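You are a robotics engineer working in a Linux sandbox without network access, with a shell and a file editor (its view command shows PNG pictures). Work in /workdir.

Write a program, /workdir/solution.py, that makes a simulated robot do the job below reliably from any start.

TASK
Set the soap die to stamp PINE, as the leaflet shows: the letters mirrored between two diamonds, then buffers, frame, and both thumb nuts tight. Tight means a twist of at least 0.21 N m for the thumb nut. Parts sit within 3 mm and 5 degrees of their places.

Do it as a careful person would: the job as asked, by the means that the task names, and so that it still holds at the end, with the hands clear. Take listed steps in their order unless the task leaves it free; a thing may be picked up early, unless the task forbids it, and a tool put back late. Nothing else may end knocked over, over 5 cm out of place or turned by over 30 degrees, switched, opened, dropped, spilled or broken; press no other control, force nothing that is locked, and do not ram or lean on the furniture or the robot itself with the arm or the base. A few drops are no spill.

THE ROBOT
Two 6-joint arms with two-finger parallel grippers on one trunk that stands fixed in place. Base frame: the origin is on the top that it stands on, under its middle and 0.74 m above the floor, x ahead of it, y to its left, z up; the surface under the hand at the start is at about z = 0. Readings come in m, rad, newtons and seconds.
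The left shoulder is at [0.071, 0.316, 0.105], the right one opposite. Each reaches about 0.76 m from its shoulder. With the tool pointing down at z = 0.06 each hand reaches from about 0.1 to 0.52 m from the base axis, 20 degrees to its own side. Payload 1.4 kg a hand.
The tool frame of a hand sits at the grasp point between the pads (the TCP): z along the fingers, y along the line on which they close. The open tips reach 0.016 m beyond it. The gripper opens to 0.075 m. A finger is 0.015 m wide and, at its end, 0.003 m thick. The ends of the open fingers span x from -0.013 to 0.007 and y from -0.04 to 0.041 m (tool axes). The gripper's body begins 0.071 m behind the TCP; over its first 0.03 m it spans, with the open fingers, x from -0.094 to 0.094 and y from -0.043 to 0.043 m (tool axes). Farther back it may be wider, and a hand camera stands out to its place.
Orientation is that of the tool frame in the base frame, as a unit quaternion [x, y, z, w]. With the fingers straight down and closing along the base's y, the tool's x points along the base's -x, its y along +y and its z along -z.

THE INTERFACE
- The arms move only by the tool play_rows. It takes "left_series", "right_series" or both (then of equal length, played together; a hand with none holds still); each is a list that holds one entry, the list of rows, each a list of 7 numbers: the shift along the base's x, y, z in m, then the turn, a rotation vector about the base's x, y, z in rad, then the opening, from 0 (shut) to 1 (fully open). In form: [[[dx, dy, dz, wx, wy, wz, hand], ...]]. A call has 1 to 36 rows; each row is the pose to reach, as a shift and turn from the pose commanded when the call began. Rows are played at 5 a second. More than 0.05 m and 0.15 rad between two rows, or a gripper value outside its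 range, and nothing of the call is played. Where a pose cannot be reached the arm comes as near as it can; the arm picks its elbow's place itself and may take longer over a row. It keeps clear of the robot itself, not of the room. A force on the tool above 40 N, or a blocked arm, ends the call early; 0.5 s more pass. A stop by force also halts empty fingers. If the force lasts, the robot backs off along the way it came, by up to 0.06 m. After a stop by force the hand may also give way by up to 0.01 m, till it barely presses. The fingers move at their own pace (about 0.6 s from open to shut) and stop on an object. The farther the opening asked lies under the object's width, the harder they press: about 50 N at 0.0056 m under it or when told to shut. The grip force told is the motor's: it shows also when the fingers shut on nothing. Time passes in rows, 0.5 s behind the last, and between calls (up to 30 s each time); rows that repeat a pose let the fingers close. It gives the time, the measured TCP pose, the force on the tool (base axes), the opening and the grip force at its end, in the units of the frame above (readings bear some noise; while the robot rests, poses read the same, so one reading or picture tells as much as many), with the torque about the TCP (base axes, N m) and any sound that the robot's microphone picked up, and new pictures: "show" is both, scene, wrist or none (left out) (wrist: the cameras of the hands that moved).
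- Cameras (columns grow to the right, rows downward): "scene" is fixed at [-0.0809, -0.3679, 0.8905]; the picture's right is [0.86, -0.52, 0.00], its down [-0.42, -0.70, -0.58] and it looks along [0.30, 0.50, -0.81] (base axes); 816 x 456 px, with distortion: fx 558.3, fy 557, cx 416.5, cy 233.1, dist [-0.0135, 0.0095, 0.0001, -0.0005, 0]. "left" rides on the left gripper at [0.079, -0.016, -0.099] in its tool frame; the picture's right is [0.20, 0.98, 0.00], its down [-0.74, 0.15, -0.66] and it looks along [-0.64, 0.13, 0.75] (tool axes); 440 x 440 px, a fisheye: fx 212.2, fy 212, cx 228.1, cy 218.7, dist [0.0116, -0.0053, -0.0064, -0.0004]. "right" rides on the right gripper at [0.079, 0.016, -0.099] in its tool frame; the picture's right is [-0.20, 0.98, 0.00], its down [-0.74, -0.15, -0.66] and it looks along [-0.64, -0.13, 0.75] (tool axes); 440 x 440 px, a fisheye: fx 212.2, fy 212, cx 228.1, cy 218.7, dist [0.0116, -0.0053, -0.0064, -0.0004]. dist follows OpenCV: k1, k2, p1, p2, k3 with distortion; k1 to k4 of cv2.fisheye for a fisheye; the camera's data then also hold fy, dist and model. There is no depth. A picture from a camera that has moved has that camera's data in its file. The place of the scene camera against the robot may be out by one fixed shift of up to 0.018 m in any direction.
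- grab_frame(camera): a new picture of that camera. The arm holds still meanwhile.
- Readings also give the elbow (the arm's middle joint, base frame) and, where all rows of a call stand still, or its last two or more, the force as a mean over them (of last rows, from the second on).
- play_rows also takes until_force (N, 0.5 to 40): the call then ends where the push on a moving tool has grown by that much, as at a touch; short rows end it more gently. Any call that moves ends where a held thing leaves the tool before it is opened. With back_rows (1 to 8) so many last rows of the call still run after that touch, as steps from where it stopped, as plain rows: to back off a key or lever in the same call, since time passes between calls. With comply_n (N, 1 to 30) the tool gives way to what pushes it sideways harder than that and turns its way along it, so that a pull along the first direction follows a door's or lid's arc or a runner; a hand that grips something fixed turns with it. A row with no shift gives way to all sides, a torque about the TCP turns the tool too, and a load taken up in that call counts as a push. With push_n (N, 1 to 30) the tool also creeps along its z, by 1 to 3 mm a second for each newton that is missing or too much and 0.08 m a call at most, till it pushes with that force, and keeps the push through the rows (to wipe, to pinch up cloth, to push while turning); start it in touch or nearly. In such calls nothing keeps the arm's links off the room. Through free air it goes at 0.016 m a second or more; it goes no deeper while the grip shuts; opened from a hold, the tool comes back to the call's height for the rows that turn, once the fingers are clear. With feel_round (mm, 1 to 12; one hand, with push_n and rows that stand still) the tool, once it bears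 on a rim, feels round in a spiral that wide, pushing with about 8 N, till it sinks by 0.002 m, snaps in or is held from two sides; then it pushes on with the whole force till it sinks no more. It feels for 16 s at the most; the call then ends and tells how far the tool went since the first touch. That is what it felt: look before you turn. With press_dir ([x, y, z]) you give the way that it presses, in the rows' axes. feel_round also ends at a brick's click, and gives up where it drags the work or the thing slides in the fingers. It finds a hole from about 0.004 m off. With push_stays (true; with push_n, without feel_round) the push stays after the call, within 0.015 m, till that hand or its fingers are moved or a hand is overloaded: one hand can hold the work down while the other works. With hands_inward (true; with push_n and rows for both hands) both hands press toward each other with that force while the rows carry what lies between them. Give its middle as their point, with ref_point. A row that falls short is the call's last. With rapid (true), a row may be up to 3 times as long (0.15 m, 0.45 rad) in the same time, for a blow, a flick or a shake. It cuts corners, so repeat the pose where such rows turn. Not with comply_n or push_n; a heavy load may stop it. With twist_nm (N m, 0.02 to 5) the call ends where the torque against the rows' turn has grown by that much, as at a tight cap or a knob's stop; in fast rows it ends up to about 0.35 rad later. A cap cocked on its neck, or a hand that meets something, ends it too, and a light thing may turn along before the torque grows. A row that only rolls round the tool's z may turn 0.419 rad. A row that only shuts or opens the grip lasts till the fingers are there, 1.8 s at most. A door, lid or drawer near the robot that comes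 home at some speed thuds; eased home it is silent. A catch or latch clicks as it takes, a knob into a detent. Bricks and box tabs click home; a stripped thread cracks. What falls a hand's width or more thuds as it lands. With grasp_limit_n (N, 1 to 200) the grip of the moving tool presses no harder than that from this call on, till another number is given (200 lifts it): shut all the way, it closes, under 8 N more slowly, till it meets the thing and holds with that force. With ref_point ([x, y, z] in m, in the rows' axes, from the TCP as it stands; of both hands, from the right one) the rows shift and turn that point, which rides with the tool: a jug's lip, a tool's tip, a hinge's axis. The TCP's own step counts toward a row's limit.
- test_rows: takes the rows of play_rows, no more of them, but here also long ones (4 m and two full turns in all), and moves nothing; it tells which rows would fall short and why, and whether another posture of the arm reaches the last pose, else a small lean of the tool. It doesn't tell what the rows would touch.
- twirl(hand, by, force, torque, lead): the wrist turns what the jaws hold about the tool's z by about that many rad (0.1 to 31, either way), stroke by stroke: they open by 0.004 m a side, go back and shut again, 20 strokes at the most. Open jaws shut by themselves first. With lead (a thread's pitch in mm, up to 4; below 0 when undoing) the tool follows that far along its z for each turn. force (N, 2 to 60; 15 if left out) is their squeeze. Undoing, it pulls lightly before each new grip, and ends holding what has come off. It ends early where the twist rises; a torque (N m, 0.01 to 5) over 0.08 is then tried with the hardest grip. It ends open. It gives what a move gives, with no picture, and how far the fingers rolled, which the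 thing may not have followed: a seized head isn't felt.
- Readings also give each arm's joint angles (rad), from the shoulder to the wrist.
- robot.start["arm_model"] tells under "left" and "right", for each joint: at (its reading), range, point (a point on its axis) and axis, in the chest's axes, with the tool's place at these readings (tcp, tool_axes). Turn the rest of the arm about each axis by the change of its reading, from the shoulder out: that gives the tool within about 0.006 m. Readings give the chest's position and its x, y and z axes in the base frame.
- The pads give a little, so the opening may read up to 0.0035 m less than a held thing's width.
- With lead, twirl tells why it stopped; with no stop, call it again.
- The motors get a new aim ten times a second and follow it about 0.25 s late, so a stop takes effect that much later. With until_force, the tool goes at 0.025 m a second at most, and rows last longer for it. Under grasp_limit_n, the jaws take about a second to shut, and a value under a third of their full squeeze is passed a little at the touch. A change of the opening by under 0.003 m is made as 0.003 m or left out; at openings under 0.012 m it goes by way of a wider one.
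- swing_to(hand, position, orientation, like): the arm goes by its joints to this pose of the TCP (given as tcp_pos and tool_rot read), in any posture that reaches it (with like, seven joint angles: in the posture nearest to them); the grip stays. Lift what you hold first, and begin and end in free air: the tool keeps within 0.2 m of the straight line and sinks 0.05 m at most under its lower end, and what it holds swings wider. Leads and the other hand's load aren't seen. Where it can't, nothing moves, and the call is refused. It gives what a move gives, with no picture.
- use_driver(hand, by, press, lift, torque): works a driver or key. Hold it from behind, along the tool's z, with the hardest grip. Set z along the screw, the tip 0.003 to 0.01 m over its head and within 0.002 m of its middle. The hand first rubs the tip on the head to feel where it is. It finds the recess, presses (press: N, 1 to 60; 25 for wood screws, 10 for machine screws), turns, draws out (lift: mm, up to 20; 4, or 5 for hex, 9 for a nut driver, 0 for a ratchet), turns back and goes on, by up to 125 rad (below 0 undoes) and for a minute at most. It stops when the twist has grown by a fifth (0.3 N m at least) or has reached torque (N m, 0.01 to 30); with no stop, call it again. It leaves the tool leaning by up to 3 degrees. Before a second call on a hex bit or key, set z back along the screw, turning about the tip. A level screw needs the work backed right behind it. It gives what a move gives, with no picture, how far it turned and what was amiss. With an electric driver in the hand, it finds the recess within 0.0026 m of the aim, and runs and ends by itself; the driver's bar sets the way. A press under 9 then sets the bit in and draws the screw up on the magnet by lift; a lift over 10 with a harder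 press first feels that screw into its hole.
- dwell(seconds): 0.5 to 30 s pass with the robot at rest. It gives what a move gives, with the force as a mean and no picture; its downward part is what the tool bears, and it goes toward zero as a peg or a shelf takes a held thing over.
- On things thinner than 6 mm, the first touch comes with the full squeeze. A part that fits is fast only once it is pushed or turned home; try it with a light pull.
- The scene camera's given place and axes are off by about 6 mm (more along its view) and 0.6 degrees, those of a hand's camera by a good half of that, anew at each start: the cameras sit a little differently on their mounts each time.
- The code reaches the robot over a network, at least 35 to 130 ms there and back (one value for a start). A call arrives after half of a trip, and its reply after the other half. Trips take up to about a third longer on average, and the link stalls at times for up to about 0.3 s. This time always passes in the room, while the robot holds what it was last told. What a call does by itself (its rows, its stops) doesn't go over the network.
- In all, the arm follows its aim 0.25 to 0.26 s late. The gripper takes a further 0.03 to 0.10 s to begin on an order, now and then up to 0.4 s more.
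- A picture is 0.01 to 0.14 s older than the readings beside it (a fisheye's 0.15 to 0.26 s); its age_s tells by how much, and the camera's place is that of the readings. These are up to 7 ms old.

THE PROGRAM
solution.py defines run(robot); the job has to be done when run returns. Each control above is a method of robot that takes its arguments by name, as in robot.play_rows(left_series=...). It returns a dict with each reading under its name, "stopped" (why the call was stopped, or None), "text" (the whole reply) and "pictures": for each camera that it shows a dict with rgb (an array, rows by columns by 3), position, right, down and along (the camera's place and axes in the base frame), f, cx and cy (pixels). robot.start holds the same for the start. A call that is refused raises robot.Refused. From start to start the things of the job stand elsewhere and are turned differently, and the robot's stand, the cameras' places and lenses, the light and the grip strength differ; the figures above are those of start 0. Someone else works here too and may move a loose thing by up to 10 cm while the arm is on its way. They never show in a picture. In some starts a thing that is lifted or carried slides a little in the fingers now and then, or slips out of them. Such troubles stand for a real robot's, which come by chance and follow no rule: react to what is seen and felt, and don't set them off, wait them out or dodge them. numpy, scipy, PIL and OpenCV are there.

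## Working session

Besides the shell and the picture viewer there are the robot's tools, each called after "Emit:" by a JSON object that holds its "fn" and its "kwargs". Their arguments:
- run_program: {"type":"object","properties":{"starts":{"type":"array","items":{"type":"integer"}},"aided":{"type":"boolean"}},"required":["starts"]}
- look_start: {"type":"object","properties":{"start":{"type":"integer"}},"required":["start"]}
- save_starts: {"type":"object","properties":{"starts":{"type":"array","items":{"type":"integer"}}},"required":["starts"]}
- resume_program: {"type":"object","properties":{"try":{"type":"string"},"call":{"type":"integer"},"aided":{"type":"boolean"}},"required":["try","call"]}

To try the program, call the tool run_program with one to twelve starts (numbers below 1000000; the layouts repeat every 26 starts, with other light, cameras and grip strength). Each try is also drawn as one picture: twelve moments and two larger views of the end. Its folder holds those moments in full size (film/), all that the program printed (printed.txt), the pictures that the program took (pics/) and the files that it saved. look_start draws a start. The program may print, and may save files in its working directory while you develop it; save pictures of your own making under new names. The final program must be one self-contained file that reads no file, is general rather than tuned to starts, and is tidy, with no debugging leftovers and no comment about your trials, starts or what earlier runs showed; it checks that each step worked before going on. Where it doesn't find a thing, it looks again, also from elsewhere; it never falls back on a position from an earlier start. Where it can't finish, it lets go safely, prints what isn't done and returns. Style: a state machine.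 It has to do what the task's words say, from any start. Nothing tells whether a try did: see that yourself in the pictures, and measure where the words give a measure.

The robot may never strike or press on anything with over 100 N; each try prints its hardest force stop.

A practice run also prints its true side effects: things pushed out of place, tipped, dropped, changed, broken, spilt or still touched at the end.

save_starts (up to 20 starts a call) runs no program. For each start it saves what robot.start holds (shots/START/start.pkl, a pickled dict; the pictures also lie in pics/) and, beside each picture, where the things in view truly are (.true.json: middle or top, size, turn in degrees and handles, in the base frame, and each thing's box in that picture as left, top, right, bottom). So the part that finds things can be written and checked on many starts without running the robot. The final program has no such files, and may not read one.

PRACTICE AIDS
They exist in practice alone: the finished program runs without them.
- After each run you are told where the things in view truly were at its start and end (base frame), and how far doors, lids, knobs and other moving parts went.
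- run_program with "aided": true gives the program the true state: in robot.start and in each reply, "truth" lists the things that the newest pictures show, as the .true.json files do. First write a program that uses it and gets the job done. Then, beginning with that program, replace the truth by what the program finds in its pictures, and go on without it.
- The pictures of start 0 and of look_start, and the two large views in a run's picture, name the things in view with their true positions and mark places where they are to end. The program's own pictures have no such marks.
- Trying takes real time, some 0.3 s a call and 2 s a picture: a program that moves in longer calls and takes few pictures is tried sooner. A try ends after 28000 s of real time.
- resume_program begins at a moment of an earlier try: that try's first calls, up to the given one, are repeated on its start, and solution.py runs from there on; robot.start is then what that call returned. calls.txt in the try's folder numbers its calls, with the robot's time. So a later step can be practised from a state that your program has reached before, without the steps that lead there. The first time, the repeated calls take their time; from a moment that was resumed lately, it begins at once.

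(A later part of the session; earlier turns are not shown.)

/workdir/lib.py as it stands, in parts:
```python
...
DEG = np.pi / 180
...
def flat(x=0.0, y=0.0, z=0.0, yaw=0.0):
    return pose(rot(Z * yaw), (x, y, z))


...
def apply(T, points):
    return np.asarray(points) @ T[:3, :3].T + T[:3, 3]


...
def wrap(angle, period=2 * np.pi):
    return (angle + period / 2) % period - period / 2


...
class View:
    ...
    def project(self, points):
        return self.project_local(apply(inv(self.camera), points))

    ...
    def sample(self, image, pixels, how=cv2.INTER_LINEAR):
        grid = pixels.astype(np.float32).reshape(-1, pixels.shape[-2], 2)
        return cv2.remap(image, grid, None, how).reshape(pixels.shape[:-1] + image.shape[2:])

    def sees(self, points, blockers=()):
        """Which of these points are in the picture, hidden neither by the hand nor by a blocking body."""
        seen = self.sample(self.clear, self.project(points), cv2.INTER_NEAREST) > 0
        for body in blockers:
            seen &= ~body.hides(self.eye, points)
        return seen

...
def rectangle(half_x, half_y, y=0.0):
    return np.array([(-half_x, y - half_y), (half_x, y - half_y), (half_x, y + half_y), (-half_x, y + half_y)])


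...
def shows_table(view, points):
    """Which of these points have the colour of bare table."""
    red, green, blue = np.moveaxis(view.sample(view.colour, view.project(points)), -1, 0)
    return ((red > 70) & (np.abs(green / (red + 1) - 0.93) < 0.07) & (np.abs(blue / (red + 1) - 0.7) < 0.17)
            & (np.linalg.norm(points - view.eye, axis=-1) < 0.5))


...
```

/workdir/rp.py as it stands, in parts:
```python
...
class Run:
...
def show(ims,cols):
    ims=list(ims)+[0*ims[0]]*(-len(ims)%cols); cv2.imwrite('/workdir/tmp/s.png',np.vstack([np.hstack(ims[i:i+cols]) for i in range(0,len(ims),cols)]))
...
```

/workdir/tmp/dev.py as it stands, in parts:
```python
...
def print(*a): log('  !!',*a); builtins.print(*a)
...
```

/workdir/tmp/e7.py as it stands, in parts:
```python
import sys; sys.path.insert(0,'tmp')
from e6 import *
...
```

Emit:
{"fn": "run_program", "kwargs": {"starts": [0,1,7,19,23,3,6,9,10,11,12,15], "aided": true}}

```text
start 0: the program ran to its end; ended at 1589 s after 936 calls; force stops 0; side effects: none; picture: runs/024_start0/film.png
truly, at the start (base frame, m): letter n type block middle [0.224, 0.458, 0.019], turned -64.0 degrees; diamond type block middle [0.246, 0.406, 0.019], turned -69.0 degrees; letter p type block middle [0.268, 0.355, 0.019], turned 111.0 degrees; letter e type block middle [0.303, 0.431, 0.019], turned -71.0 degrees; letter i type block middle [0.325, 0.379, 0.019], turned -66.0 degrees; diamond type block middle [0.382, 0.404, 0.019], turned -63.0 degrees; die frame middle [0.366, -0.193, 0.017], turned -81.0 degrees; rubber buffer middle [0.256, -0.008, 0.011], turned 4.0 degrees; rubber buffer middle [0.227, -0.092, 0.014], turned -123.0 degrees; thumb nut middle [0.196, -0.139, 0.016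], turned -123.0 degrees; thumb nut middle [0.166, -0.186, 0.016], turned -123.0 degrees; letter l type block middle [0.281, 0.482, 0.019], turned -65.0 degrees; frame rest middle [0.366, -0.193, 0.007], turned -81.0 degrees; letter t type block middle [0.338, 0.507, 0.019], turned 114.0 degrees; type tray middle [0.303, 0.431, 0.006], turned -67.0 degrees; letter h type block middle [0.36, 0.455, 0.019], turned -70.0 degrees
truly, at the end (base frame, m): letter n type block middle [0.32, 0.163, 0.026], turned -90.0 degrees; diamond type block middle [0.32, 0.085, 0.026], turned -90.0 degrees; letter p type block middle [0.32, 0.111, 0.026], turned -90.0 degrees; letter e type block middle [0.32, 0.189, 0.026], turned -90.0 degrees; letter i type block middle [0.32, 0.137, 0.026], turned -90.0 degrees; diamond type block middle [0.32, 0.215, 0.026], turned -90.0 degrees; die frame middle [0.32, 0.149, 0.035], turned -90.0 degrees; thumb nut middle [0.32, 0.25, 0.045], turned 171.0 degrees; thumb nut middle [0.32, 0.05, 0.046], turned -56.0 degrees; letter l type block middle [0.281, 0.482, 0.019], turned -65.0 degrees; type tray middle [0.303, 0.431, 0.006], turned -67.0 degrees; letter h type block middle [0.36, 0.455, 0.019], turned -70.0 degrees; letter t type block middle [0.338, 0.507, 0.019], turned 114.0 degrees; frame rest middle [0.365, -0.193, 0.007], turned -81.0 degrees; peg board middle [0.211, -0.115, 0.008], turned -123.0 degrees; herb soap bar middle [0.65, -0.37, 0.018], turned -82.0 degrees
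The die is set, and both thumb nuts are tight.

start 1: the program ran to its end; ended at 1215 s after 651 calls; force stops 0; side effects: none; picture: runs/024_start1/film.png
truly, at the start (base frame, m): letter n type block middle [0.196, 0.075, 0.019], turned -99.0 degrees; diamond type block middle [0.185, 0.02, 0.019], turned -104.0 degrees; letter p type block middle [0.173, -0.035, 0.019], turned 76.0 degrees; letter e type block middle [0.246, 0.007, 0.019], turned -106.0 degrees; letter i type block middle [0.234, -0.048, 0.019], turned -101.0 degrees; diamond type block middle [0.295, -0.061, 0.019], turned -98.0 degrees; die frame middle [0.237, -0.646, 0.017], turned -100.0 degrees; rubber buffer middle [0.002, -0.502, 0.014], turned -65.0 degrees; rubber buffer middle [0.026, -0.553, 0.014], turned -65.0 degrees; thumb nut middle [0.05, -0.603, 0.016], turned -65.0 degrees; thumb nut middle [0.074, -0.654, 0.016], turned -65.0 degrees; soap die leaflet middle [0.474, -0.398, 0.133], turned -101.0 degrees; tall cup middle [0.57, 0.25, 0.048], turned -90.0 degrees; letter h type block middle [0.306, -0.006, 0.019], turned -105.0 degrees; letter t type block middle [0.318, 0.049, 0.019], turned 79.0 degrees; type tray middle [0.246, 0.007, 0.006], turned -102.0 degrees
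truly, at the end (base frame, m): letter n type block middle [0.22, -0.287, 0.026], turned -90.0 degrees; diamond type block middle [0.22, -0.365, 0.026], turned -90.0 degrees; letter p type block middle [0.22, -0.339, 0.026], turned -90.0 degrees; letter e type block middle [0.22, -0.261, 0.026], turned -90.0 degrees; letter i type block middle [0.22, -0.313, 0.026], turned -90.0 degrees; diamond type block middle [0.22, -0.235, 0.026], turned -90.0 degrees; die frame middle [0.221, -0.299, 0.035], turned -90.0 degrees; thumb nut middle [0.22, -0.4, 0.046], turned -39.0 degrees; thumb nut middle [0.22, -0.2, 0.046], turned 76.0 degrees; frame rest middle [0.237, -0.647, 0.007], turned -100.0 degrees; peg board middle [0.039, -0.578, 0.008], turned -65.0 degrees; soap die leaflet middle [0.591, -0.412, 0.133], turned -94.0 degrees; letter l type block middle [0.257, 0.062, 0.019], turned -100.0 degrees; tall cup middle [0.57, 0.25, 0.048], turned -90.0 degrees; letter t type block middle [0.318, 0.049, 0.019], turned 79.0 degrees; type tray middle [0.246, 0.007, 0.006], turned -102.0 degrees
frame: stopped in row 8 (right hand): the held thing left the tool; the commanded pose is now the measured one
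left thumb nut: the part is not where it was
The die is set, and both thumb nuts are tight.

start 7: the program ran to its end; ended at 1248 s after 695 calls; force stops 0; side effects: none; picture: runs/024_start7/film.png
truly, at the start (base frame, m): letter n type block middle [0.2, 0.06, 0.019], turned -57.0 degrees; diamond type block middle [0.228, 0.011, 0.019], turned -62.0 degrees; letter p type block middle [0.255, -0.038, 0.019], turned 118.0 degrees; letter e type block middle [0.281, 0.042, 0.019], turned -64.0 degrees; letter i type block middle [0.309, -0.007, 0.019], turned -59.0 degrees; diamond type block middle [0.363, 0.024, 0.019], turned -56.0 degrees; die frame middle [0.457, -0.587, 0.017], turned -105.0 degrees; rubber buffer middle [0.225, -0.505, 0.014], turned -130.0 degrees; rubber buffer middle [0.22, -0.555, 0.014], turned -112.0 degrees; thumb nut middle [0.18, -0.603, 0.016], turned 16.0 degrees; thumb nut middle [0.178, -0.659, 0.016], turned -112.0 degrees; letter t type block middle [0.307, 0.121, 0.019], turned 121.0 degrees; letter h type block middle [0.335, 0.072, 0.019], turned -63.0 degrees; soap die leaflet middle [0.62, -0.167, 0.133], turned -102.0 degrees; letter l type block middle [0.254, 0.09, 0.019], turned -58.0 degrees; tall cup middle [0.67, 0.3, 0.048], turned -90.0 degrees
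truly, at the end (base frame, m): letter n type block middle [0.32, -0.237, 0.026], turned -90.0 degrees; diamond type block middle [0.32, -0.315, 0.026], turned -90.0 degrees; letter p type block middle [0.32, -0.289, 0.026], turned -91.0 degrees; letter e type block middle [0.32, -0.211, 0.026], turned -90.0 degrees; letter i type block middle [0.32, -0.263, 0.026], turned -91.0 degrees; diamond type block middle [0.32, -0.185, 0.026], turned -90.0 degrees; die frame middle [0.32, -0.251, 0.035], turned -90.0 degrees; thumb nut middle [0.32, -0.15, 0.046], turned 135.0 degrees; thumb nut middle [0.32, -0.35, 0.046], turned -113.0 degrees; peg board middle [0.21, -0.582, 0.008], turned -112.0 degrees; frame rest middle [0.458, -0.588, 0.007], turned -105.0 degrees; letter t type block middle [0.307, 0.121, 0.019], turned 121.0 degrees; letter l type block middle [0.254, 0.09, 0.019], turned -58.0 degrees; letter h type block middle [0.335, 0.072, 0.019], turned -63.0 degrees; type tray middle [0.281, 0.042, 0.006], turned -60.0 degrees; soap die leaflet middle [0.62, -0.167, 0.133], turned -102.0 degrees
The die is set, and both thumb nuts are tight.

start 19: the program ran to its end; ended at 1744 s after 1070 calls; force stops 0; side effects: none; picture: runs/024_start19/film.png
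truly, at the start (base frame, m): letter n type block middle [0.253, 0.598, 0.019], turned -58.0 degrees; diamond type block middle [0.28, 0.55, 0.019], turned -63.0 degrees; letter p type block middle [0.308, 0.501, 0.019], turned 117.0 degrees; letter e type block middle [0.334, 0.58, 0.019], turned -65.0 degrees; letter i type block middle [0.362, 0.531, 0.019], turned -60.0 degrees; diamond type block middle [0.416, 0.561, 0.019], turned -57.0 degrees; die frame middle [0.377, -0.039, 0.017], turned -96.0 degrees; rubber buffer middle [0.246, -0.001, 0.014], turned -112.0 degrees; rubber buffer middle [0.225, -0.053, 0.014], turned -112.0 degrees; thumb nut middle [0.204, -0.105, 0.016], turned -112.0 degrees; thumb nut middle [0.153, -0.184, 0.01], turned -14.0 degrees; letter l type block middle [0.307, 0.629, 0.019], turned -59.0 degrees; type tray middle [0.334, 0.58, 0.006], turned -61.0 degrees; letter t type block middle [0.361, 0.659, 0.019], turned 120.0 degrees; letter h type block middle [0.388, 0.61, 0.019], turned -64.0 degrees; herb soap bar middle [0.65, -0.27, 0.018], turned -82.0 degrees
truly, at the end (base frame, m): letter n type block middle [0.32, 0.263, 0.026], turned -90.0 degrees; diamond type block middle [0.32, 0.315, 0.026], turned -90.0 degrees; letter p type block middle [0.32, 0.211, 0.026], turned -90.0 degrees; letter e type block middle [0.32, 0.289, 0.026], turned -90.0 degrees; letter i type block middle [0.32, 0.237, 0.026], turned -90.0 degrees; diamond type block middle [0.32, 0.185, 0.026], turned -90.0 degrees; die frame middle [0.32, 0.25, 0.035], turned -90.0 degrees; thumb nut middle [0.32, 0.35, 0.046], turned 20.0 degrees; thumb nut middle [0.32, 0.15, 0.045], turned 31.0 degrees; type tray middle [0.334, 0.58, 0.006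], turned -61.0 degrees; letter l type block middle [0.307, 0.629, 0.019], turned -59.0 degrees; letter h type block middle [0.388, 0.61, 0.019], turned -64.0 degrees; letter t type block middle [0.361, 0.659, 0.019], turned 120.0 degrees; peg board middle [0.214, -0.079, 0.008], turned -112.0 degrees; frame rest middle [0.377, -0.039, 0.007], turned -96.0 degrees; soap die leaflet middle [0.602, 0.179, 0.133], turned -105.0 degrees
The die is set, and both thumb nuts are tight.

start 23: the program ran to its end; ended at 1310 s after 769 calls; force stops 0; side effects: none; picture: runs/024_start23/film.png
truly, at the start (base frame, m): letter n type block middle [0.239, 0.091, 0.019], turned -80.0 degrees; diamond type block middle [0.246, 0.036, 0.019], turned -85.0 degrees; letter p type block middle [0.253, -0.02, 0.019], turned 95.0 degrees; letter e type block middle [0.308, 0.044, 0.019], turned -87.0 degrees; letter i type block middle [0.315, -0.012, 0.019], turned -82.0 degrees; diamond type block middle [0.376, -0.004, 0.019], turned -79.0 degrees; die frame middle [0.327, -0.559, 0.017], turned -106.0 degrees; rubber buffer middle [0.156, -0.329, 0.01], turned 7.0 degrees; rubber buffer middle [0.185, -0.419, 0.014], turned -76.0 degrees; thumb nut middle [0.199, -0.473, 0.016], turned -76.0 degrees; thumb nut middle [0.212, -0.528, 0.016], turned -76.0 degrees; peg board middle [0.192, -0.446, 0.008], turned -76.0 degrees; frame rest middle [0.327, -0.559, 0.007], turned -106.0 degrees; letter t type block middle [0.362, 0.107, 0.019], turned 98.0 degrees; letter l type block middle [0.301, 0.099, 0.019], turned -81.0 degrees; letter h type block middle [0.369, 0.051, 0.019], turned -86.0 degrees
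truly, at the end (base frame, m): letter n type block middle [0.32, -0.237, 0.026], turned -90.0 degrees; diamond type block middle [0.32, -0.315, 0.026], turned -90.0 degrees; letter p type block middle [0.32, -0.289, 0.026], turned -90.0 degrees; letter e type block middle [0.32, -0.211, 0.026], turned -90.0 degrees; letter i type block middle [0.32, -0.263, 0.026], turned -91.0 degrees; diamond type block middle [0.32, -0.185, 0.026], turned -91.0 degrees; die frame middle [0.32, -0.25, 0.035], turned -90.0 degrees; thumb nut middle [0.32, -0.15, 0.046], turned 45.0 degrees; thumb nut middle [0.32, -0.35, 0.046], turned -73.0 degrees; peg board middle [0.182, -0.447, 0.008], turned -72.0 degrees; frame rest middle [0.324, -0.559, 0.007], turned -106.0 degrees; letter l type block middle [0.301, 0.099, 0.019], turned -81.0 degrees; letter t type block middle [0.362, 0.107, 0.019], turned 98.0 degrees; type tray middle [0.308, 0.044, 0.006], turned -83.0 degrees; letter h type block middle [0.369, 0.051, 0.019], turned -86.0 degrees; soap die leaflet middle [0.619, -0.246, 0.133], turned -95.0 degrees
left buffer: the fingers do not get round the part
The die is set, and both thumb nuts are tight.

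start 3: the program ran to its end; ended at 1297 s after 738 calls; force stops 0; side effects: none; picture: runs/024_start3/film.png
truly, at the start (base frame, m): letter n type block middle [0.28, 0.147, 0.019], turned -91.0 degrees; diamond type block middle [0.275, 0.091, 0.019], turned -96.0 degrees; letter p type block middle [0.271, 0.036, 0.019], turned 84.0 degrees; letter e type block middle [0.337, 0.087, 0.019], turned -98.0 degrees; letter i type block middle [0.333, 0.031, 0.019], turned -93.0 degrees; diamond type block middle [0.395, 0.026, 0.019], turned -90.0 degrees; die frame middle [0.375, -0.605, 0.017], turned -74.0 degrees; rubber buffer middle [0.231, -0.451, 0.014], turned -87.0 degrees; rubber buffer middle [0.234, -0.507, 0.014], turned -87.0 degrees; thumb nut middle [0.237, -0.563, 0.016], turned -87.0 degrees; thumb nut middle [0.24, -0.619, 0.016], turned -87.0 degrees; peg board middle [0.236, -0.535, 0.008], turned -87.0 degrees; letter t type block middle [0.403, 0.138, 0.019], turned 87.0 degrees; letter l type block middle [0.341, 0.143, 0.019], turned -92.0 degrees; letter h type block middle [0.399, 0.082, 0.019], turned -97.0 degrees; type tray middle [0.337, 0.087, 0.006], turned -94.0 degrees
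truly, at the end (base frame, m): letter n type block middle [0.32, -0.237, 0.026], turned -90.0 degrees; diamond type block middle [0.32, -0.315, 0.026], turned -90.0 degrees; letter p type block middle [0.32, -0.289, 0.026], turned -90.0 degrees; letter e type block middle [0.32, -0.211, 0.026], turned -90.0 degrees; letter i type block middle [0.32, -0.263, 0.026], turned -90.0 degrees; diamond type block middle [0.32, -0.185, 0.026], turned -91.0 degrees; die frame middle [0.32, -0.249, 0.035], turned -90.0 degrees; thumb nut middle [0.32, -0.15, 0.046], turned 38.0 degrees; thumb nut middle [0.32, -0.35, 0.046], turned -50.0 degrees; peg board middle [0.236, -0.535, 0.008], turned -87.0 degrees; frame rest middle [0.375, -0.605, 0.007], turned -74.0 degrees; letter l type block middle [0.341, 0.143, 0.019], turned -92.0 degrees; letter t type block middle [0.403, 0.138, 0.019], turned 87.0 degrees; type tray middle [0.337, 0.087, 0.006], turned -94.0 degrees; soap die leaflet middle [0.604, -0.361, 0.133], turned -80.0 degrees; letter h type block middle [0.399, 0.082, 0.019], turned -97.0 degrees
The die is set, and both thumb nuts are tight.

start 6: the program ran to its end; ended at 1599 s after 999 calls; force stops 0; side effects: none; picture: runs/024_start6/film.png
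truly, at the start (base frame, m): letter n type block middle [0.161, 0.595, 0.019], turned -59.0 degrees; diamond type block middle [0.187, 0.545, 0.019], turned -64.0 degrees; letter p type block middle [0.214, 0.496, 0.019], turned 116.0 degrees; letter e type block middle [0.242, 0.575, 0.019], turned -66.0 degrees; letter i type block middle [0.269, 0.526, 0.019], turned -61.0 degrees; diamond type block middle [0.323, 0.555, 0.019], turned -58.0 degrees; die frame middle [0.362, -0.063, 0.017], turned -91.0 degrees; rubber buffer middle [0.268, -0.016, 0.014], turned -104.0 degrees; rubber buffer middle [0.254, -0.071, 0.014], turned -104.0 degrees; thumb nut middle [0.221, -0.127, 0.016], turned 10.0 degrees; thumb nut middle [0.228, -0.18, 0.016], turned -104.0 degrees; soap die leaflet middle [0.569, 0.226, 0.133], turned -79.0 degrees; frame rest middle [0.362, -0.063, 0.007], turned -91.0 degrees; peg board middle [0.248, -0.098, 0.008], turned -104.0 degrees; herb soap bar middle [0.65, -0.27, 0.018], turned -82.0 degrees; herb soap bar middle [0.69, -0.17, 0.018], turned -95.0 degrees
truly, at the end (base frame, m): letter n type block middle [0.32, 0.263, 0.026], turned -90.0 degrees; diamond type block middle [0.32, 0.185, 0.026], turned -90.0 degrees; letter p type block middle [0.32, 0.211, 0.026], turned -90.0 degrees; letter e type block middle [0.32, 0.289, 0.026], turned -90.0 degrees; letter i type block middle [0.32, 0.237, 0.026], turned -90.0 degrees; diamond type block middle [0.32, 0.315, 0.026], turned -90.0 degrees; die frame middle [0.319, 0.251, 0.035], turned -90.0 degrees; thumb nut middle [0.32, 0.35, 0.046], turned 100.0 degrees; type tray middle [0.242, 0.575, 0.006], turned -62.0 degrees; letter h type block middle [0.296, 0.604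, 0.019], turned -65.0 degrees; letter l type block middle [0.215, 0.624, 0.019], turned -60.0 degrees; letter t type block middle [0.27, 0.654, 0.019], turned 119.0 degrees; peg board middle [0.248, -0.098, 0.008], turned -104.0 degrees; soap die leaflet middle [0.569, 0.226, 0.133], turned -79.0 degrees; frame rest middle [0.362, -0.063, 0.007], turned -91.0 degrees; herb soap bar middle [0.65, -0.27, 0.018], turned -82.0 degrees
The die is set, and both thumb nuts are tight.

start 9: the program ran to its end; ended at 1816 s after 1185 calls; force stops 0; side effects: none; picture: runs/024_start9/film.png
truly, at the start (base frame, m): letter n type block middle [0.233, 0.503, 0.019], turned -78.0 degrees; diamond type block middle [0.242, 0.448, 0.019], turned -83.0 degrees; letter p type block middle [0.251, 0.392, 0.019], turned 97.0 degrees; letter e type block middle [0.303, 0.458, 0.019], turned -85.0 degrees; letter i type block middle [0.312, 0.403, 0.019], turned -80.0 degrees; diamond type block middle [0.374, 0.413, 0.019], turned -77.0 degrees; die frame middle [0.345, -0.223, 0.017], turned -107.0 degrees; rubber buffer middle [0.118, 0.019, 0.014], turned -52.0 degrees; rubber buffer middle [0.152, -0.026, 0.014], turned -52.0 degrees; thumb nut middle [0.179, -0.088, 0.016], turned -14.0 degrees; thumb nut middle [0.215, -0.127, 0.017], turned -160.0 degrees; frame rest middle [0.345, -0.223, 0.007], turned -107.0 degrees; letter l type block middle [0.294, 0.513, 0.019], turned -79.0 degrees; type tray middle [0.303, 0.458, 0.006], turned -81.0 degrees; letter t type block middle [0.355, 0.523, 0.019], turned 100.0 degrees; letter h type block middle [0.364, 0.468, 0.019], turned -84.0 degrees
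truly, at the end (base frame, m): letter n type block middle [0.32, 0.163, 0.026], turned -90.0 degrees; diamond type block middle [0.32, 0.085, 0.026], turned -89.0 degrees; letter p type block middle [0.32, 0.111, 0.026], turned -90.0 degrees; letter e type block middle [0.32, 0.189, 0.026], turned -90.0 degrees; letter i type block middle [0.32, 0.137, 0.026], turned -90.0 degrees; diamond type block middle [0.32, 0.215, 0.026], turned -90.0 degrees; die frame middle [0.32, 0.15, 0.035], turned -90.0 degrees; thumb nut middle [0.32, 0.25, 0.046], turned 4.0 degrees; thumb nut middle [0.32, 0.05, 0.046], turned -153.0 degrees; type tray middle [0.303, 0.458, 0.006], turned -81.0 degrees; letter l type block middle [0.294, 0.513, 0.019], turned -79.0 degrees; letter h type block middle [0.364, 0.468, 0.019], turned -84.0 degrees; letter t type block middle [0.355, 0.523, 0.019], turned 100.0 degrees; frame rest middle [0.345, -0.223, 0.007], turned -107.0 degrees; peg board middle [0.17, -0.048, 0.008], turned -53.0 degrees; herb soap bar middle [0.65, -0.37, 0.018], turned -82.0 degrees
I in pocket 4: stopped in row 6 (left hand): the held thing left the tool; the commanded pose is now the measured one
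N in pocket 3: the part does not go in
right thumb nut: the pose is out of reach
The die is set, and both thumb nuts are tight.

start 10: the program ran to its end; ended at 1245 s after 677 calls; force stops 0; side effects: none; picture: runs/024_start10/film.png
truly, at the start (base frame, m): letter n type block middle [0.25, 0.449, 0.019], turned -64.0 degrees; diamond type block middle [0.272, 0.398, 0.019], turned -69.0 degrees; letter p type block middle [0.294, 0.346, 0.019], turned 111.0 degrees; letter e type block middle [0.329, 0.422, 0.019], turned -71.0 degrees; letter i type block middle [0.351, 0.371, 0.019], turned -66.0 degrees; diamond type block middle [0.408, 0.395, 0.019], turned -63.0 degrees; die frame middle [0.416, -0.043, 0.017], turned -95.0 degrees; rubber buffer middle [0.298, -0.054, 0.014], turned -126.0 degrees; rubber buffer middle [0.266, -0.125, 0.014], turned -177.0 degrees; thumb nut middle [0.219, -0.18, 0.016], turned -164.0 degrees; thumb nut middle [0.402, -0.24, 0.008], turned -97.0 degrees; letter h type block middle [0.386, 0.447, 0.019], turned -70.0 degrees; type tray middle [0.329, 0.422, 0.006], turned -67.0 degrees; letter l type block middle [0.307, 0.474, 0.019], turned -65.0 degrees; letter t type block middle [0.364, 0.498, 0.019], turned 114.0 degrees; peg board middle [0.248, -0.122, 0.008], turned -126.0 degrees
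truly, at the end (base frame, m): letter n type block middle [0.32, 0.163, 0.026], turned -88.0 degrees; diamond type block middle [0.32, 0.215, 0.026], turned -91.0 degrees; letter p type block middle [0.32, 0.111, 0.026], turned -91.0 degrees; letter e type block middle [0.32, 0.189, 0.026], turned -90.0 degrees; letter i type block middle [0.32, 0.137, 0.026], turned -90.0 degrees; diamond type block middle [0.32, 0.085, 0.026], turned -90.0 degrees; die frame middle [0.32, 0.15, 0.035], turned -90.0 degrees; thumb nut middle [0.32, 0.25, 0.046], turned -140.0 degrees; thumb nut middle [0.32, 0.05, 0.046], turned -47.0 degrees; letter l type block middle [0.307, 0.474, 0.019], turned -65.0 degrees; type tray middle [0.329, 0.422, 0.006], turned -67.0 degrees; letter h type block middle [0.386, 0.447, 0.019], turned -70.0 degrees; letter t type block middle [0.364, 0.498, 0.019], turned 114.0 degrees; peg board middle [0.249, -0.122, 0.008], turned -126.0 degrees; frame rest middle [0.416, -0.043, 0.007], turned -95.0 degrees; herb soap bar middle [0.65, -0.37, 0.018], turned -82.0 degrees
The die is set, and both thumb nuts are tight.

start 11: the program ran to its end; ended at 1508 s after 877 calls; force stops 0; side effects: none; picture: runs/024_start11/film.png
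truly, at the start (base frame, m): letter n type block middle [0.175, 0.611, 0.019], turned -64.0 degrees; diamond type block middle [0.196, 0.559, 0.019], turned -69.0 degrees; letter p type block middle [0.218, 0.508, 0.019], turned 111.0 degrees; letter e type block middle [0.254, 0.583, 0.019], turned -71.0 degrees; letter i type block middle [0.275, 0.532, 0.019], turned -66.0 degrees; diamond type block middle [0.332, 0.555, 0.019], turned -63.0 degrees; die frame middle [0.376, -0.108, 0.017], turned -94.0 degrees; rubber buffer middle [0.264, 0.047, 0.014], turned -91.0 degrees; rubber buffer middle [0.244, -0.01, 0.014], turned -148.0 degrees; thumb nut middle [0.263, -0.065, 0.016], turned -91.0 degrees; thumb nut middle [0.245, -0.127, 0.016], turned -53.0 degrees; soap die leaflet middle [0.615, 0.258, 0.133], turned -75.0 degrees; frame rest middle [0.376, -0.108, 0.007], turned -94.0 degrees; herb soap bar middle [0.65, -0.27, 0.018], turned -82.0 degrees; peg board middle [0.263, -0.037, 0.008], turned -91.0 degrees; herb soap bar middle [0.69, -0.17, 0.018], turned -95.0 degrees
truly, at the end (base frame, m): letter n type block middle [0.32, 0.263, 0.026], turned -90.0 degrees; diamond type block middle [0.32, 0.185, 0.026], turned -90.0 degrees; letter p type block middle [0.32, 0.211, 0.026], turned -90.0 degrees; letter e type block middle [0.32, 0.289, 0.026], turned -90.0 degrees; letter i type block middle [0.32, 0.237, 0.026], turned -90.0 degrees; diamond type block middle [0.32, 0.315, 0.026], turned -90.0 degrees; die frame middle [0.32, 0.25, 0.035], turned -90.0 degrees; thumb nut middle [0.32, 0.35, 0.045], turned 16.0 degrees; thumb nut middle [0.32, 0.15, 0.046], turned -103.0 degrees; type tray middle [0.254, 0.583, 0.006], turned -67.0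 degrees; letter h type block middle [0.311, 0.607, 0.019], turned -70.0 degrees; letter l type block middle [0.232, 0.635, 0.019], turned -65.0 degrees; letter t type block middle [0.289, 0.659, 0.019], turned 114.0 degrees; frame rest middle [0.377, -0.108, 0.007], turned -94.0 degrees; peg board middle [0.265, -0.036, 0.008], turned -91.0 degrees; soap die leaflet middle [0.615, 0.258, 0.133], turned -75.0 degrees
frame: the fingers do not get round the part
The die is set, and both thumb nuts are tight.

start 12: the program ran to its end; ended at 1420 s after 737 calls; force stops 0; side effects: none; picture: runs/024_start12/film.png
truly, at the start (base frame, m): letter n type block middle [0.289, 0.524, 0.019], turned -109.0 degrees; diamond type block middle [0.268, 0.472, 0.019], turned -114.0 degrees; letter p type block middle [0.248, 0.42, 0.019], turned 66.0 degrees; letter e type block middle [0.326, 0.449, 0.019], turned -116.0 degrees; letter i type block middle [0.305, 0.397, 0.019], turned -111.0 degrees; diamond type block middle [0.363, 0.375, 0.019], turned -108.0 degrees; die frame middle [0.403, -0.204, 0.017], turned -104.0 degrees; rubber buffer middle [0.115, 0.024, 0.014], turned -66.0 degrees; rubber buffer middle [0.137, -0.027, 0.014], turned -66.0 degrees; thumb nut middle [0.16, -0.079, 0.016], turned -66.0 degrees; thumb nut middle [0.182, -0.13, 0.016], turned -66.0 degrees; frame rest middle [0.403, -0.204, 0.007], turned -104.0 degrees; letter l type block middle [0.346, 0.502, 0.019], turned -110.0 degrees; type tray middle [0.326, 0.449, 0.006], turned -112.0 degrees; letter t type block middle [0.404, 0.479, 0.019], turned 69.0 degrees; letter h type block middle [0.384, 0.427, 0.019], turned -115.0 degrees
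truly, at the end (base frame, m): letter n type block middle [0.32, 0.163, 0.026], turned -90.0 degrees; diamond type block middle [0.32, 0.085, 0.026], turned -90.0 degrees; letter p type block middle [0.32, 0.111, 0.026], turned -90.0 degrees; letter e type block middle [0.32, 0.189, 0.026], turned -90.0 degrees; letter i type block middle [0.32, 0.137, 0.026], turned -90.0 degrees; diamond type block middle [0.32, 0.215, 0.026], turned -90.0 degrees; die frame middle [0.321, 0.15, 0.035], turned -90.0 degrees; thumb nut middle [0.32, 0.25, 0.046], turned -56.0 degrees; thumb nut middle [0.32, 0.05, 0.045], turned -94.0 degrees; type tray middle [0.326, 0.449, 0.006], turned -112.0 degrees; letter l type block middle [0.346, 0.502, 0.019], turned -110.0 degrees; letter h type block middle [0.384, 0.427, 0.019], turned -115.0 degrees; letter t type block middle [0.404, 0.479, 0.019], turned 69.0 degrees; frame rest middle [0.403, -0.204, 0.007], turned -104.0 degrees; peg board middle [0.149, -0.053, 0.008], turned -66.0 degrees; soap die leaflet middle [0.607, 0.192, 0.133], turned -99.0 degrees
The die is set, and both thumb nuts are tight.

start 15: the program ran to its end; ended at 1551 s after 1005 calls; force stops 0; side effects: none; picture: runs/024_start15/film.png
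truly, at the start (base frame, m): letter n type block middle [0.235, 0.458, 0.019], turned -62.0 degrees; diamond type block middle [0.258, 0.407, 0.019], turned -67.0 degrees; letter p type block middle [0.282, 0.357, 0.019], turned 113.0 degrees; letter e type block middle [0.315, 0.433, 0.019], turned -69.0 degrees; letter i type block middle [0.338, 0.382, 0.019], turned -64.0 degrees; diamond type block middle [0.395, 0.408, 0.019], turned -61.0 degrees; die frame middle [0.405, -0.055, 0.017], turned -98.0 degrees; rubber buffer middle [0.131, 0.001, 0.014], turned -115.0 degrees; rubber buffer middle [0.135, -0.064, 0.014], turned -71.0 degrees; thumb nut middle [0.154, -0.117, 0.016], turned -71.0 degrees; thumb nut middle [0.196, -0.178, 0.016], turned 22.0 degrees; letter l type block middle [0.291, 0.484, 0.019], turned -63.0 degrees; letter t type block middle [0.348, 0.51, 0.019], turned 116.0 degrees; type tray middle [0.315, 0.433, 0.006], turned -65.0 degrees; letter h type block middle [0.371, 0.459, 0.019], turned -68.0 degrees; frame rest middle [0.405, -0.055, 0.007], turned -98.0 degrees
truly, at the end (base frame, m): letter n type block middle [0.32, 0.163, 0.026], turned -90.0 degrees; diamond type block middle [0.32, 0.215, 0.026], turned -90.0 degrees; letter p type block middle [0.32, 0.111, 0.026], turned -90.0 degrees; letter e type block middle [0.32, 0.189, 0.026], turned -90.0 degrees; letter i type block middle [0.32, 0.137, 0.026], turned -90.0 degrees; diamond type block middle [0.32, 0.085, 0.026], turned -90.0 degrees; die frame middle [0.32, 0.151, 0.035], turned -90.0 degrees; thumb nut middle [0.32, 0.25, 0.046], turned -47.0 degrees; thumb nut middle [0.32, 0.05, 0.046], turned 140.0 degrees; letter l type block middle [0.291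, 0.484, 0.019], turned -63.0 degrees; type tray middle [0.315, 0.433, 0.006], turned -65.0 degrees; letter h type block middle [0.371, 0.459, 0.019], turned -68.0 degrees; letter t type block middle [0.348, 0.51, 0.019], turned 116.0 degrees; peg board middle [0.145, -0.091, 0.008], turned -71.0 degrees; frame rest middle [0.405, -0.055, 0.007], turned -98.0 degrees; herb soap bar middle [0.65, -0.37, 0.018], turned -82.0 degrees
The die is set, and both thumb nuts are tight.
```

```bash
cd /workdir; cat > tmp/mv.py <<'EOF'
"""when did things move (truth), by call"""
import sys
from rp import *
for name in sys.argv[2:]:
    r=Run(name); last={}
    for i,e in enumerate(r.L):
        for t in e[2].get('truth') or []:
            if any(k in t['name'] for k in sys.argv[1].split(',')):
                c=np.array(t['centre']); p=last.get(t['name'])
                if p is None or np.linalg.norm(c-p[0])>.004 or abs(wrap(t['yaw']-p[1],360))>3:
                    print(name,i,e[0][:5],e[3] and e[3]['tag'],t['name'],c,t['yaw'],t['tilt'],'' if p is None else f'(last same at {p[2]})') if p is not None else 0
                    last[t['name']]=[c,t['yaw'],i]
                else: p[2]=i
EOF
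sed -i 's/^import sys$/import sys/; s/^for name in sys.argv\[2:\]:/np.set_printoptions(precision=3)\nfor name in sys.argv[2:]:/' tmp/mv.py; ./py tmp/mv.py leaflet,board,rest,tray,cup 024_start{0,1,7,19,23,3,6,9,10,11,12,15}; grep -E "check_nut|tighten" runs/024_start6/log.txt | cut -c1-200
```

```text
024_start1 362 play_ reach soap die leaflet [ 0.587 -0.413  0.133] -95.0 0 (last same at 361)
024_start1 364 play_ examine soap die leaflet [ 0.591 -0.412  0.133] -94.0 0 (last same at 363)
024_start23 330 play_ grasp peg board [ 0.182 -0.447  0.008] -72.0 0 (last same at 329)
565 854s left thum tighten turns 0.6 idle 0.03 [0.06, 0.03, 0.02, 0.03, 0.07, 0.03, 0.02, 0.01, 0.01, 0.03, 0.01, 0.03, -0.02, 0.07, 0.01, 0.02, 0.06, 0.02, 0.01, 0.05]
602 924s left thum tighten turns 1.8 idle 0.03 [0.01, 0.01, 0.01, 0.01, -0.02, 0.0, 0.02, 0.04, 0.01, 0.01, 0.02, 0.02, 0.03, -0.01, 0.04, 0.02, 0.04, 0.05, 0.07, 0.02]
639 998s left thum tighten turns 2.9 idle 0.01 [0.04, 0.04, 0.06, 0.02, 0.01, 0.04, 0.01, 0.08, 0.04, 0.04, 0.02, 0.08, 0.08, 0.02, 0.02, -0.0, 0.01, 0.04, 0.04, 0.06]
676 1069s left thum tighten turns 4.1 idle 0.01 [0.08, 0.04, 0.06, 0.05, 0.04, 0.02, 0.02, 0.06, 0.06, 0.06, 0.04, -0.0, 0.0, 0.04, 0.06, 0.02, 0.05, 0.06, 0.04, 0.06]
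713 1140s left thum tighten turns 5.2 idle 0.01 [0.05, 0.05, 0.03, 0.03, 0.03, 0.01, 0.03, 0.05, 0.03, 0.07, 0.04, 0.02, 0.01, 0.04, 0.04, 0.03, 0.02, 0.01, 0.07, 0.02]
738 1183s left thum tighten turns 5.8 idle 0.03 [0.07, 0.14, 0.16, 0.2, 0.23, 0.28, 0.25, 0.31, 0.33, 0.35]
739 1183s left thum check_nut 0.85/78 off 0.4 -0.2 -1.0 0.0 0.6 0.1 [([320, 350, 46], 101.0, 0)]
794 1249s right thu tighten turns 1.2 idle 0.03 [0.02, 0.02, 0.03, 0.04, 0.0, 0.05, 0.04, 0.05, 0.02, 0.02, 0.05, 0.03, 0.01, 0.04, 0.03, 0.05, 0.0, 0.02, 0.03, 0.08]
827 1297s right thu tighten turns 1.8 idle 0.02 [0.05, 0.04, 0.09, 0.04, 0.05, 0.09, 0.01, 0.04, 0.09, 0.01, 0.07, 0.05, 0.07, 0.06, 0.01, 0.04, 0.02, 0.02, 0.02, 0.02]
864 1361s right thu tighten turns 2.9 idle 0.02 [0.03, 0.06, 0.03, 0.05, 0.08, 0.03, 0.02, 0.05, 0.01, 0.04, 0.02, 0.05, 0.07, 0.01, 0.05, 0.02, 0.01, 0.04, 0.04, 0.06]
905 1453s right thu tighten turns 4.7 idle 0.01 [0.05, 0.04, 0.03, 0.08, 0.03, 0.03, 0.03, 0.03, 0.06, 0.06, 0.05, 0.07, 0.03, 0.01, 0.09, 0.05, 0.04, 0.03, 0.07, 0.04]
942 1515s right thu tighten turns 5.8 idle 0.02 [0.03, -0.01, 0.03, 0.06, 0.07, 0.05, 0.06, 0.06, 0.05, 0.05, 0.06, 0.06, 0.07, 0.04, 0.04, 0.06, 0.02, 0.03, 0.01, 0.01]
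965 1569s right thu tighten turns 7.0 idle 0.02 [0.12, 0.22, 0.34, 0.36]
966 1569s right thu check_nut 0.87/80 off 0.2 0.1 -0.8 0.3 0.8 -0.1 [([320, 150, 46], -66.0, 0)]
997 1596s left thum tighten turns 0.0 idle 0.01 [0.2, 0.35, 0.43]
998 1596s left thum check_nut 0.82/80 off 0.1 0.0 -0.5 0.4 -0.2 -0.1 [([320, 350, 46], 100.0, 0)]
```

View /workdir/runs/024_start1/film.png

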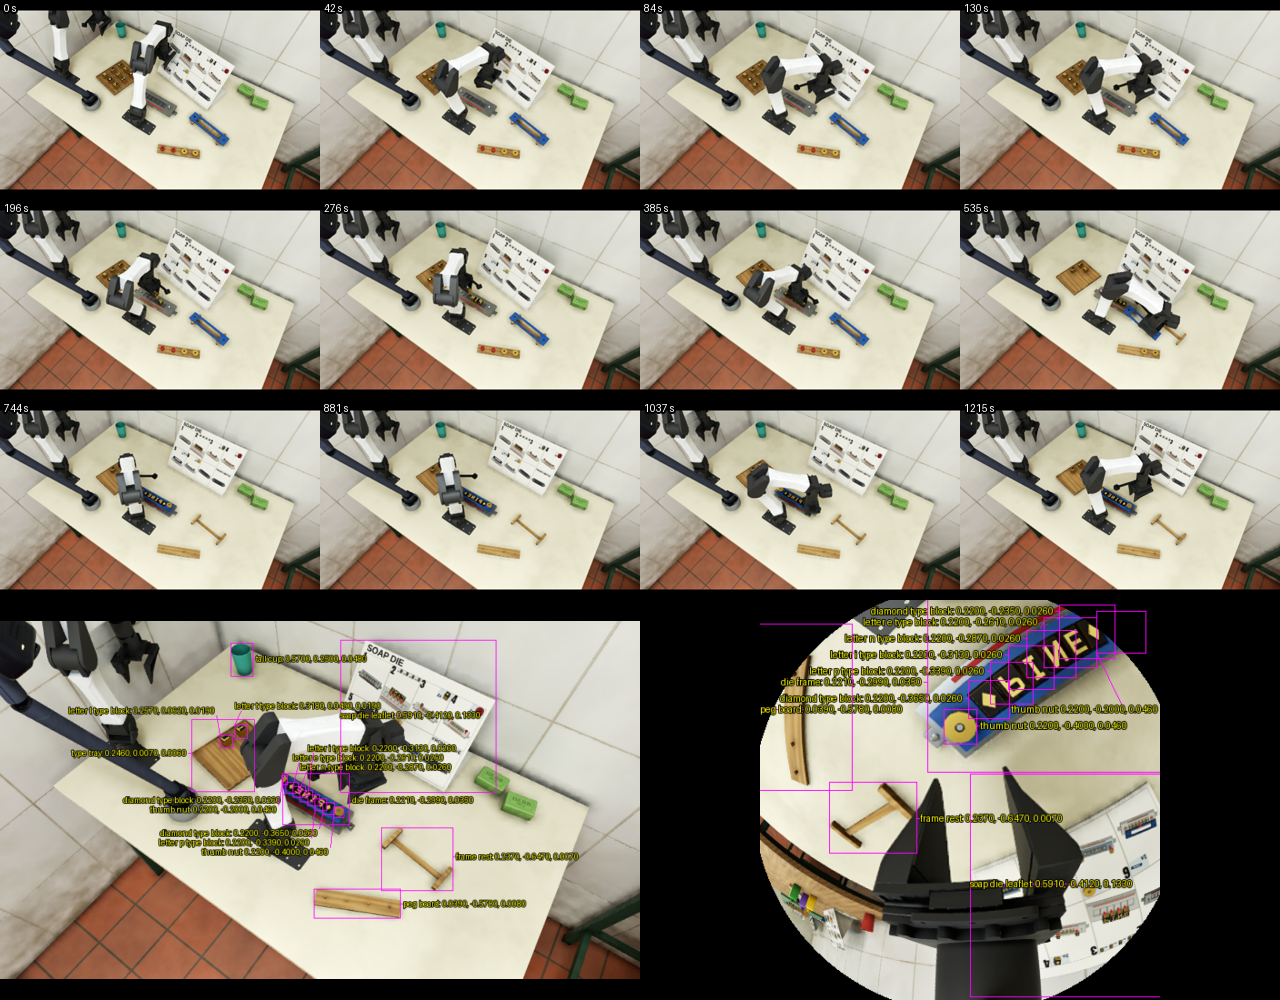

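```bash
cd /workdir && grep -vE "held|dab" runs/024_start1/log.txt | sed -n '/frame plan/,/left thum check/p' | cut -c1-170; for s in 9 11 23; do echo == $s; grep -B4 -A5 '!!' runs/024_start$s/log.txt | grep -v "die is set" | cut -c1-150 | grep -vE "tighten|check_nut|reach_nut|finish|report|real"| head -50; done
```

```text
314 503s frame plan right final cost 0.9 lean -0 x 0 [238,-646,17]->[221,-299,35] j6 36 77
319 512s frame reach -0.6 0.8 -1.1 0.1 0.1 -0.2 0.78/334 moved 0.7 0.3 -0.1 0.0 -0.2 0.1
325 519s frame carry FAILED 0.72/286 off -0.4 -0.7 0.0 0.1 0.1 -0.1
326 521s frame recover 
328 524s frame search ['[182,-504,30]']
330 524s frame plan right final cost 1.2 lean -0 x 0 [182,-504,30]->[221,-299,35] j6 31 77
335 533s frame reach 0.3 0.6 -1.0 0.3 -0.1 -0.1 0.81/336 moved -1.1 -4.9 -0.8 2.3 2.9 0.9
343 542s frame aim miss -0.2 -1.2 23.6 -0.0 0.7 -0.1
347 548s frame feel_height -0.2 drift 0.2 0.1 0.0 -0.0 0.0 -0.0
355 562s frame check 0.85/251 off 1.4 0.0 0.5 0.6 -0.8 -0.2 [([221, -299, 35], -90.0, 0)]
359 569s left thum examine [498,-434,12] lean 43 0.60/123 [([74, -654, 16], -65.0, 0)]
361 569s left thum plan right RELAY cost 7.1 lean -52 x -11 [498,-434,12]->[220,-480,13] j6 5 -1
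  !! left thumb nut: the part is not where it was
363 573s left thum reach FAILED 0.10/94 off 2.8 2.3 0.1 -0.7 0.1 0.6
363 573s left thum recover 
367 583s left thum examine [226,-351,16] lean 0 0.00/0 [([50, -603, 16], -65.0, 0)]
371 594s left thum examine [76,-654,16] lean 0 0.85/180 [([74, -654, 16], -65.0, 0)]
373 594s left thum plan right final cost 0.0 lean -0 x 0 [76,-654,16]->[221,-199,45] j6 -2 -24
378 602s left thum reach 0.3 1.1 -0.4 0.4 -0.0 0.2 0.81/92 moved -0.7 -0.0 0.1 -0.1 0.1 -0.8
386 615s left thum aim miss -0.8 -0.8 18.7 0.0 0.3 -0.1
392 624s left thum feel_height 0.4 drift -0.4 -0.6 0.0 -0.0 0.0 0.0
415 647s left thum start_thread 
416 647s left thum check 0.81/92 off 0.0 0.1 7.2 -0.6 -0.6 -0.2 [([220, -200, 52], -124.0, 0)]
== 9
   dab -0.3 -1.0 -0.1 -0.1 -0.1 0.1 rim 8 Fz 1.4
109 182s P in pock check 0.73/106 off 0.9 -0.4 0.0 0.2 -0.6 0.4 [([320, 111, 26], -90.0, 0)]
111 182s I in pock plan left final cost 1.3 lean -0 x 0 [312,404,19]->[321,136,26] j6 -90 -49
116 190s I in pock reach -0.7 0.5 0.1 0.2 0.1 0.2 0.80/92 moved 2.6 -1.9 0.1 0.1 -0.1 -0.4
  !! I in pocket 4: stopped in row 6 (left hand): the held thing left the tool; the commanded pose is now the measured one
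120 194s I in pock grasp FAILED 0.83/92 off 0.1 -0.3 0.2 0.0 -0.0 0.3
122 197s I in pock recover 
124 202s I in pock search ['[311,402,19]']
126 202s I in pock plan left final cost 1.3 lean -0 x 0 [311,402,19]->[321,136,26] j6 -90 -49
132 213s I in pock reach 0.1 -0.7 0.4 -0.2 -0.0 -0.1 0.85/92 moved 1.6 -0.8 0.2 0.2 -0.1 -0.3
--
     held 230 0.3 0.1 -0.5 0.0 -0.2 -0.0 0.71/105 | slid 0.2 0.1 -0.5 0.0 -0.6 0.0 0.72/109 px 0.1  tz -0 tilt 0
   dab -1.7 -0.1 5.6 -0.5 -0.3 0.2 rim 8 Fz 0.0
   dab -0.2 -3.4 6.6 -0.4 -0.4 -0.2 rim 8 Fz 2.5
     held 240 0.4 0.2 -0.6 0.0 0.1 -0.1 0.76/109 | slid 0.8 0.1 -1.2 0.0 -0.0 -0.1 0.76/109 px 0.2  tz -0 tilt 1
  !! N in pocket 3: the part does not go in
240 377s N in pock insert FAILED 0.73/120 off -0.7 0.8 -0.1 0.0 -0.0 0.3
242 379s N in pock recover 
     held 243 0.0 -0.1 -0.0 -0.0 0.1 -0.1 0.71/109 | slid 0.7 -0.2 -1.0 0.0 -0.1 -0.1 0.73/109 px 0.1  tz -0 tilt 1
     held 245 0.1 -0.0 0.0 -0.1 0.1 0.0 0.82/109 | slid 0.4 -0.0 -0.5 -0.1 -0.0 0.0 0.82/109 px 0.1  tz 1 tilt 1
249 391s N in pock lay_down taken 0.00 [([221, 161, 14], -45.0, 0)]
--
567 863s right thu plan right final cost 0.1 lean -0 x 0 [216,-128,17]->[320,49,45] j6 -2 -21
572 871s right thu reach -0.6 0.1 -0.2 -0.6 -0.1 0.2 0.75/90 moved 0.3 -0.1 0.2 1.9 0.4 -0.4
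575 875s right thu grasp held -0.1 0.0 -0.2 0.0 -1.1 0.0 0.72/90 open 0.0289 F 60.2
     held 576 0.5 0.2 0.0 0.1 -0.9 0.0 0.72/57 | slid 0.5 0.2 0.1 0.1 -0.2 0.0 0.72/57 px 0.8  tz -1 tilt 9
  !! right thumb nut: the pose is out of reach
576 875s right thu carry FAILED 0.72/90 off 0.3 0.3 -0.2 0.2 -0.9 -0.4
578 877s right thu recover 
     held 579 -0.0 0.0 -0.0 0.0 -0.0 0.0 0.71/57 | slid -0.0 0.0 0.3 -0.0 0.8 0.0 0.72/57 px 0.8  tz 0 tilt 9
     held 581 0.1 0.0 -0.0 -0.0 -0.1 -0.0 0.80/57 | slid 0.3 0.1 -0.1 -0.0 0.6 -0.0 0.81/57 px 0.9  tz 1 tilt 1
585 889s right thu lay_down taken 0.00 [([279, -59, 8], -161.0, 0)]
--
== 11
   dab -0.5 -0.1 27.1 -0.4 -0.1 0.1 rim 32 Fz -0.9
   dab -0.4 0.1 -0.5 -0.3 -0.0 0.1 rim 32 Fz 1.7
326 530s right buf check 0.95/21 off -0.0 0.0 -0.2 0.0 -0.0 -0.2 [([320, 150, 26], -163.0, 0)]
328 530s frame plan left final cost 3.7 lean -15 x -22 [377,-108,17]->[321,250,35] j6 -43 -85
  !! frame: the fingers do not get round the part
336 545s frame reach FAILED 0.80/338 off 0.5 1.3 1.1 0.2 -0.4 0.1
337 547s frame recover 
340 558s frame search ['[377,-108,17]']
343 564s frame plan left final cost 4.4 lean -7 x -41 [377,-108,17]->[321,250,35] j6 -43 -85
350 579s frame reach 0.3 0.3 -0.7 -0.0 0.1 0.1 0.83/338 moved 0.3 -1.5 0.7 -0.4 -0.7 -0.0
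--
== 23
   dab 0.2 -1.3 1.2 -0.3 -0.2 -0.2 rim 8 Fz 1.3
255 400s diamond i check 0.70/80 off 0.7 0.2 0.0 -0.2 -0.4 -0.0 [([320, -315, 26], -90.0, 0)]
259 411s left buff examine [156,-328,10] lean 90 0.74/100 [([156, -329, 10], 7.0, 90)]
264 415s left buff plan right RELAY cost 12.9 lean -52 x -12 [156,-328,10]->[280,-440,10] j6 22 0
  !! left buffer: the fingers do not get round the part
272 430s left buff reach FAILED 0.82/50 off -0.4 0.7 -0.4 0.4 0.2 -0.1
273 432s left buff recover 
277 439s left buff examine [185,-419,14] lean 0 0.81/78 [([186, -419, 14], -76.0, 0)]
279 439s left buff plan right final cost 0.8 lean -0 x 0 [185,-419,14]->[320,-149,26] j6 16 -25
287 452s left buff reach 0.4 -0.7 0.6 -0.2 -0.3 -0.1 0.86/39 moved -0.3 0.1 -0.1 0.0 0.0 1.1
--
```

```bash
cd /workdir
cat > tmp/f1.py <<'EOF'
from rp import *
import sys
corner,cell=np.array([-0.1,-0.8]),0.01
cells=np.dstack([corner+cell*np.moveaxis(np.indices((90,161)),0,-1),np.zeros((90,161))])
ims=[]
for name in sorted(glob.glob('runs/024_*'))+['runs/023_start14','runs/023_start18','runs/023_start8','runs/023_start2']:
    r=(upgraded if '023' in name else Run)(name[5:]); sc=r.j.scene
    tab=np.zeros(cells.shape[:2]); pap=tab.copy(); seen=tab.copy()
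    for v in sc.views:
        s=v.sees(cells)&(np.linalg.norm(cells-v.eye,axis=-1)<.5); red,green,blue=np.moveaxis(v.sample(v.colour,v.project(cells)),-1,0)
        seen+=s; tab+=s&shows_table(v,cells); pap+=s&(blue>.87*red)&(red>130)
    im=np.dstack([pap/np.maximum(seen,1),tab/np.maximum(seen,1),0.3*(seen==0)])*255
    im=cv2.resize(im.astype(np.uint8),None,fx=3,fy=3,interpolation=cv2.INTER_NEAREST)
    t=[t for e in r.L[:80] for t in e[2].get('truth') or [] if 'leaflet' in t['name']]
    if t:
        t=t[0]; P=apply(flat(*t['centre'][:2],0,t['yaw']*DEG),np.c_[rectangle(.21,.0965),np.zeros(4)])
        cv2.polylines(im,[np.round(((P[:,:2]-corner)/cell+.5)[:,::-1]*3).astype(np.int32)],True,(0,0,255),1)
    im=np.ascontiguousarray(im[::-1,::-1]); cv2.putText(im,name[14:],(4,14),0,.5,(255,255,255),1); ims.append(im)
show(ims,4)
EOF
./py tmp/f1.py
```

```text
(no output)
```

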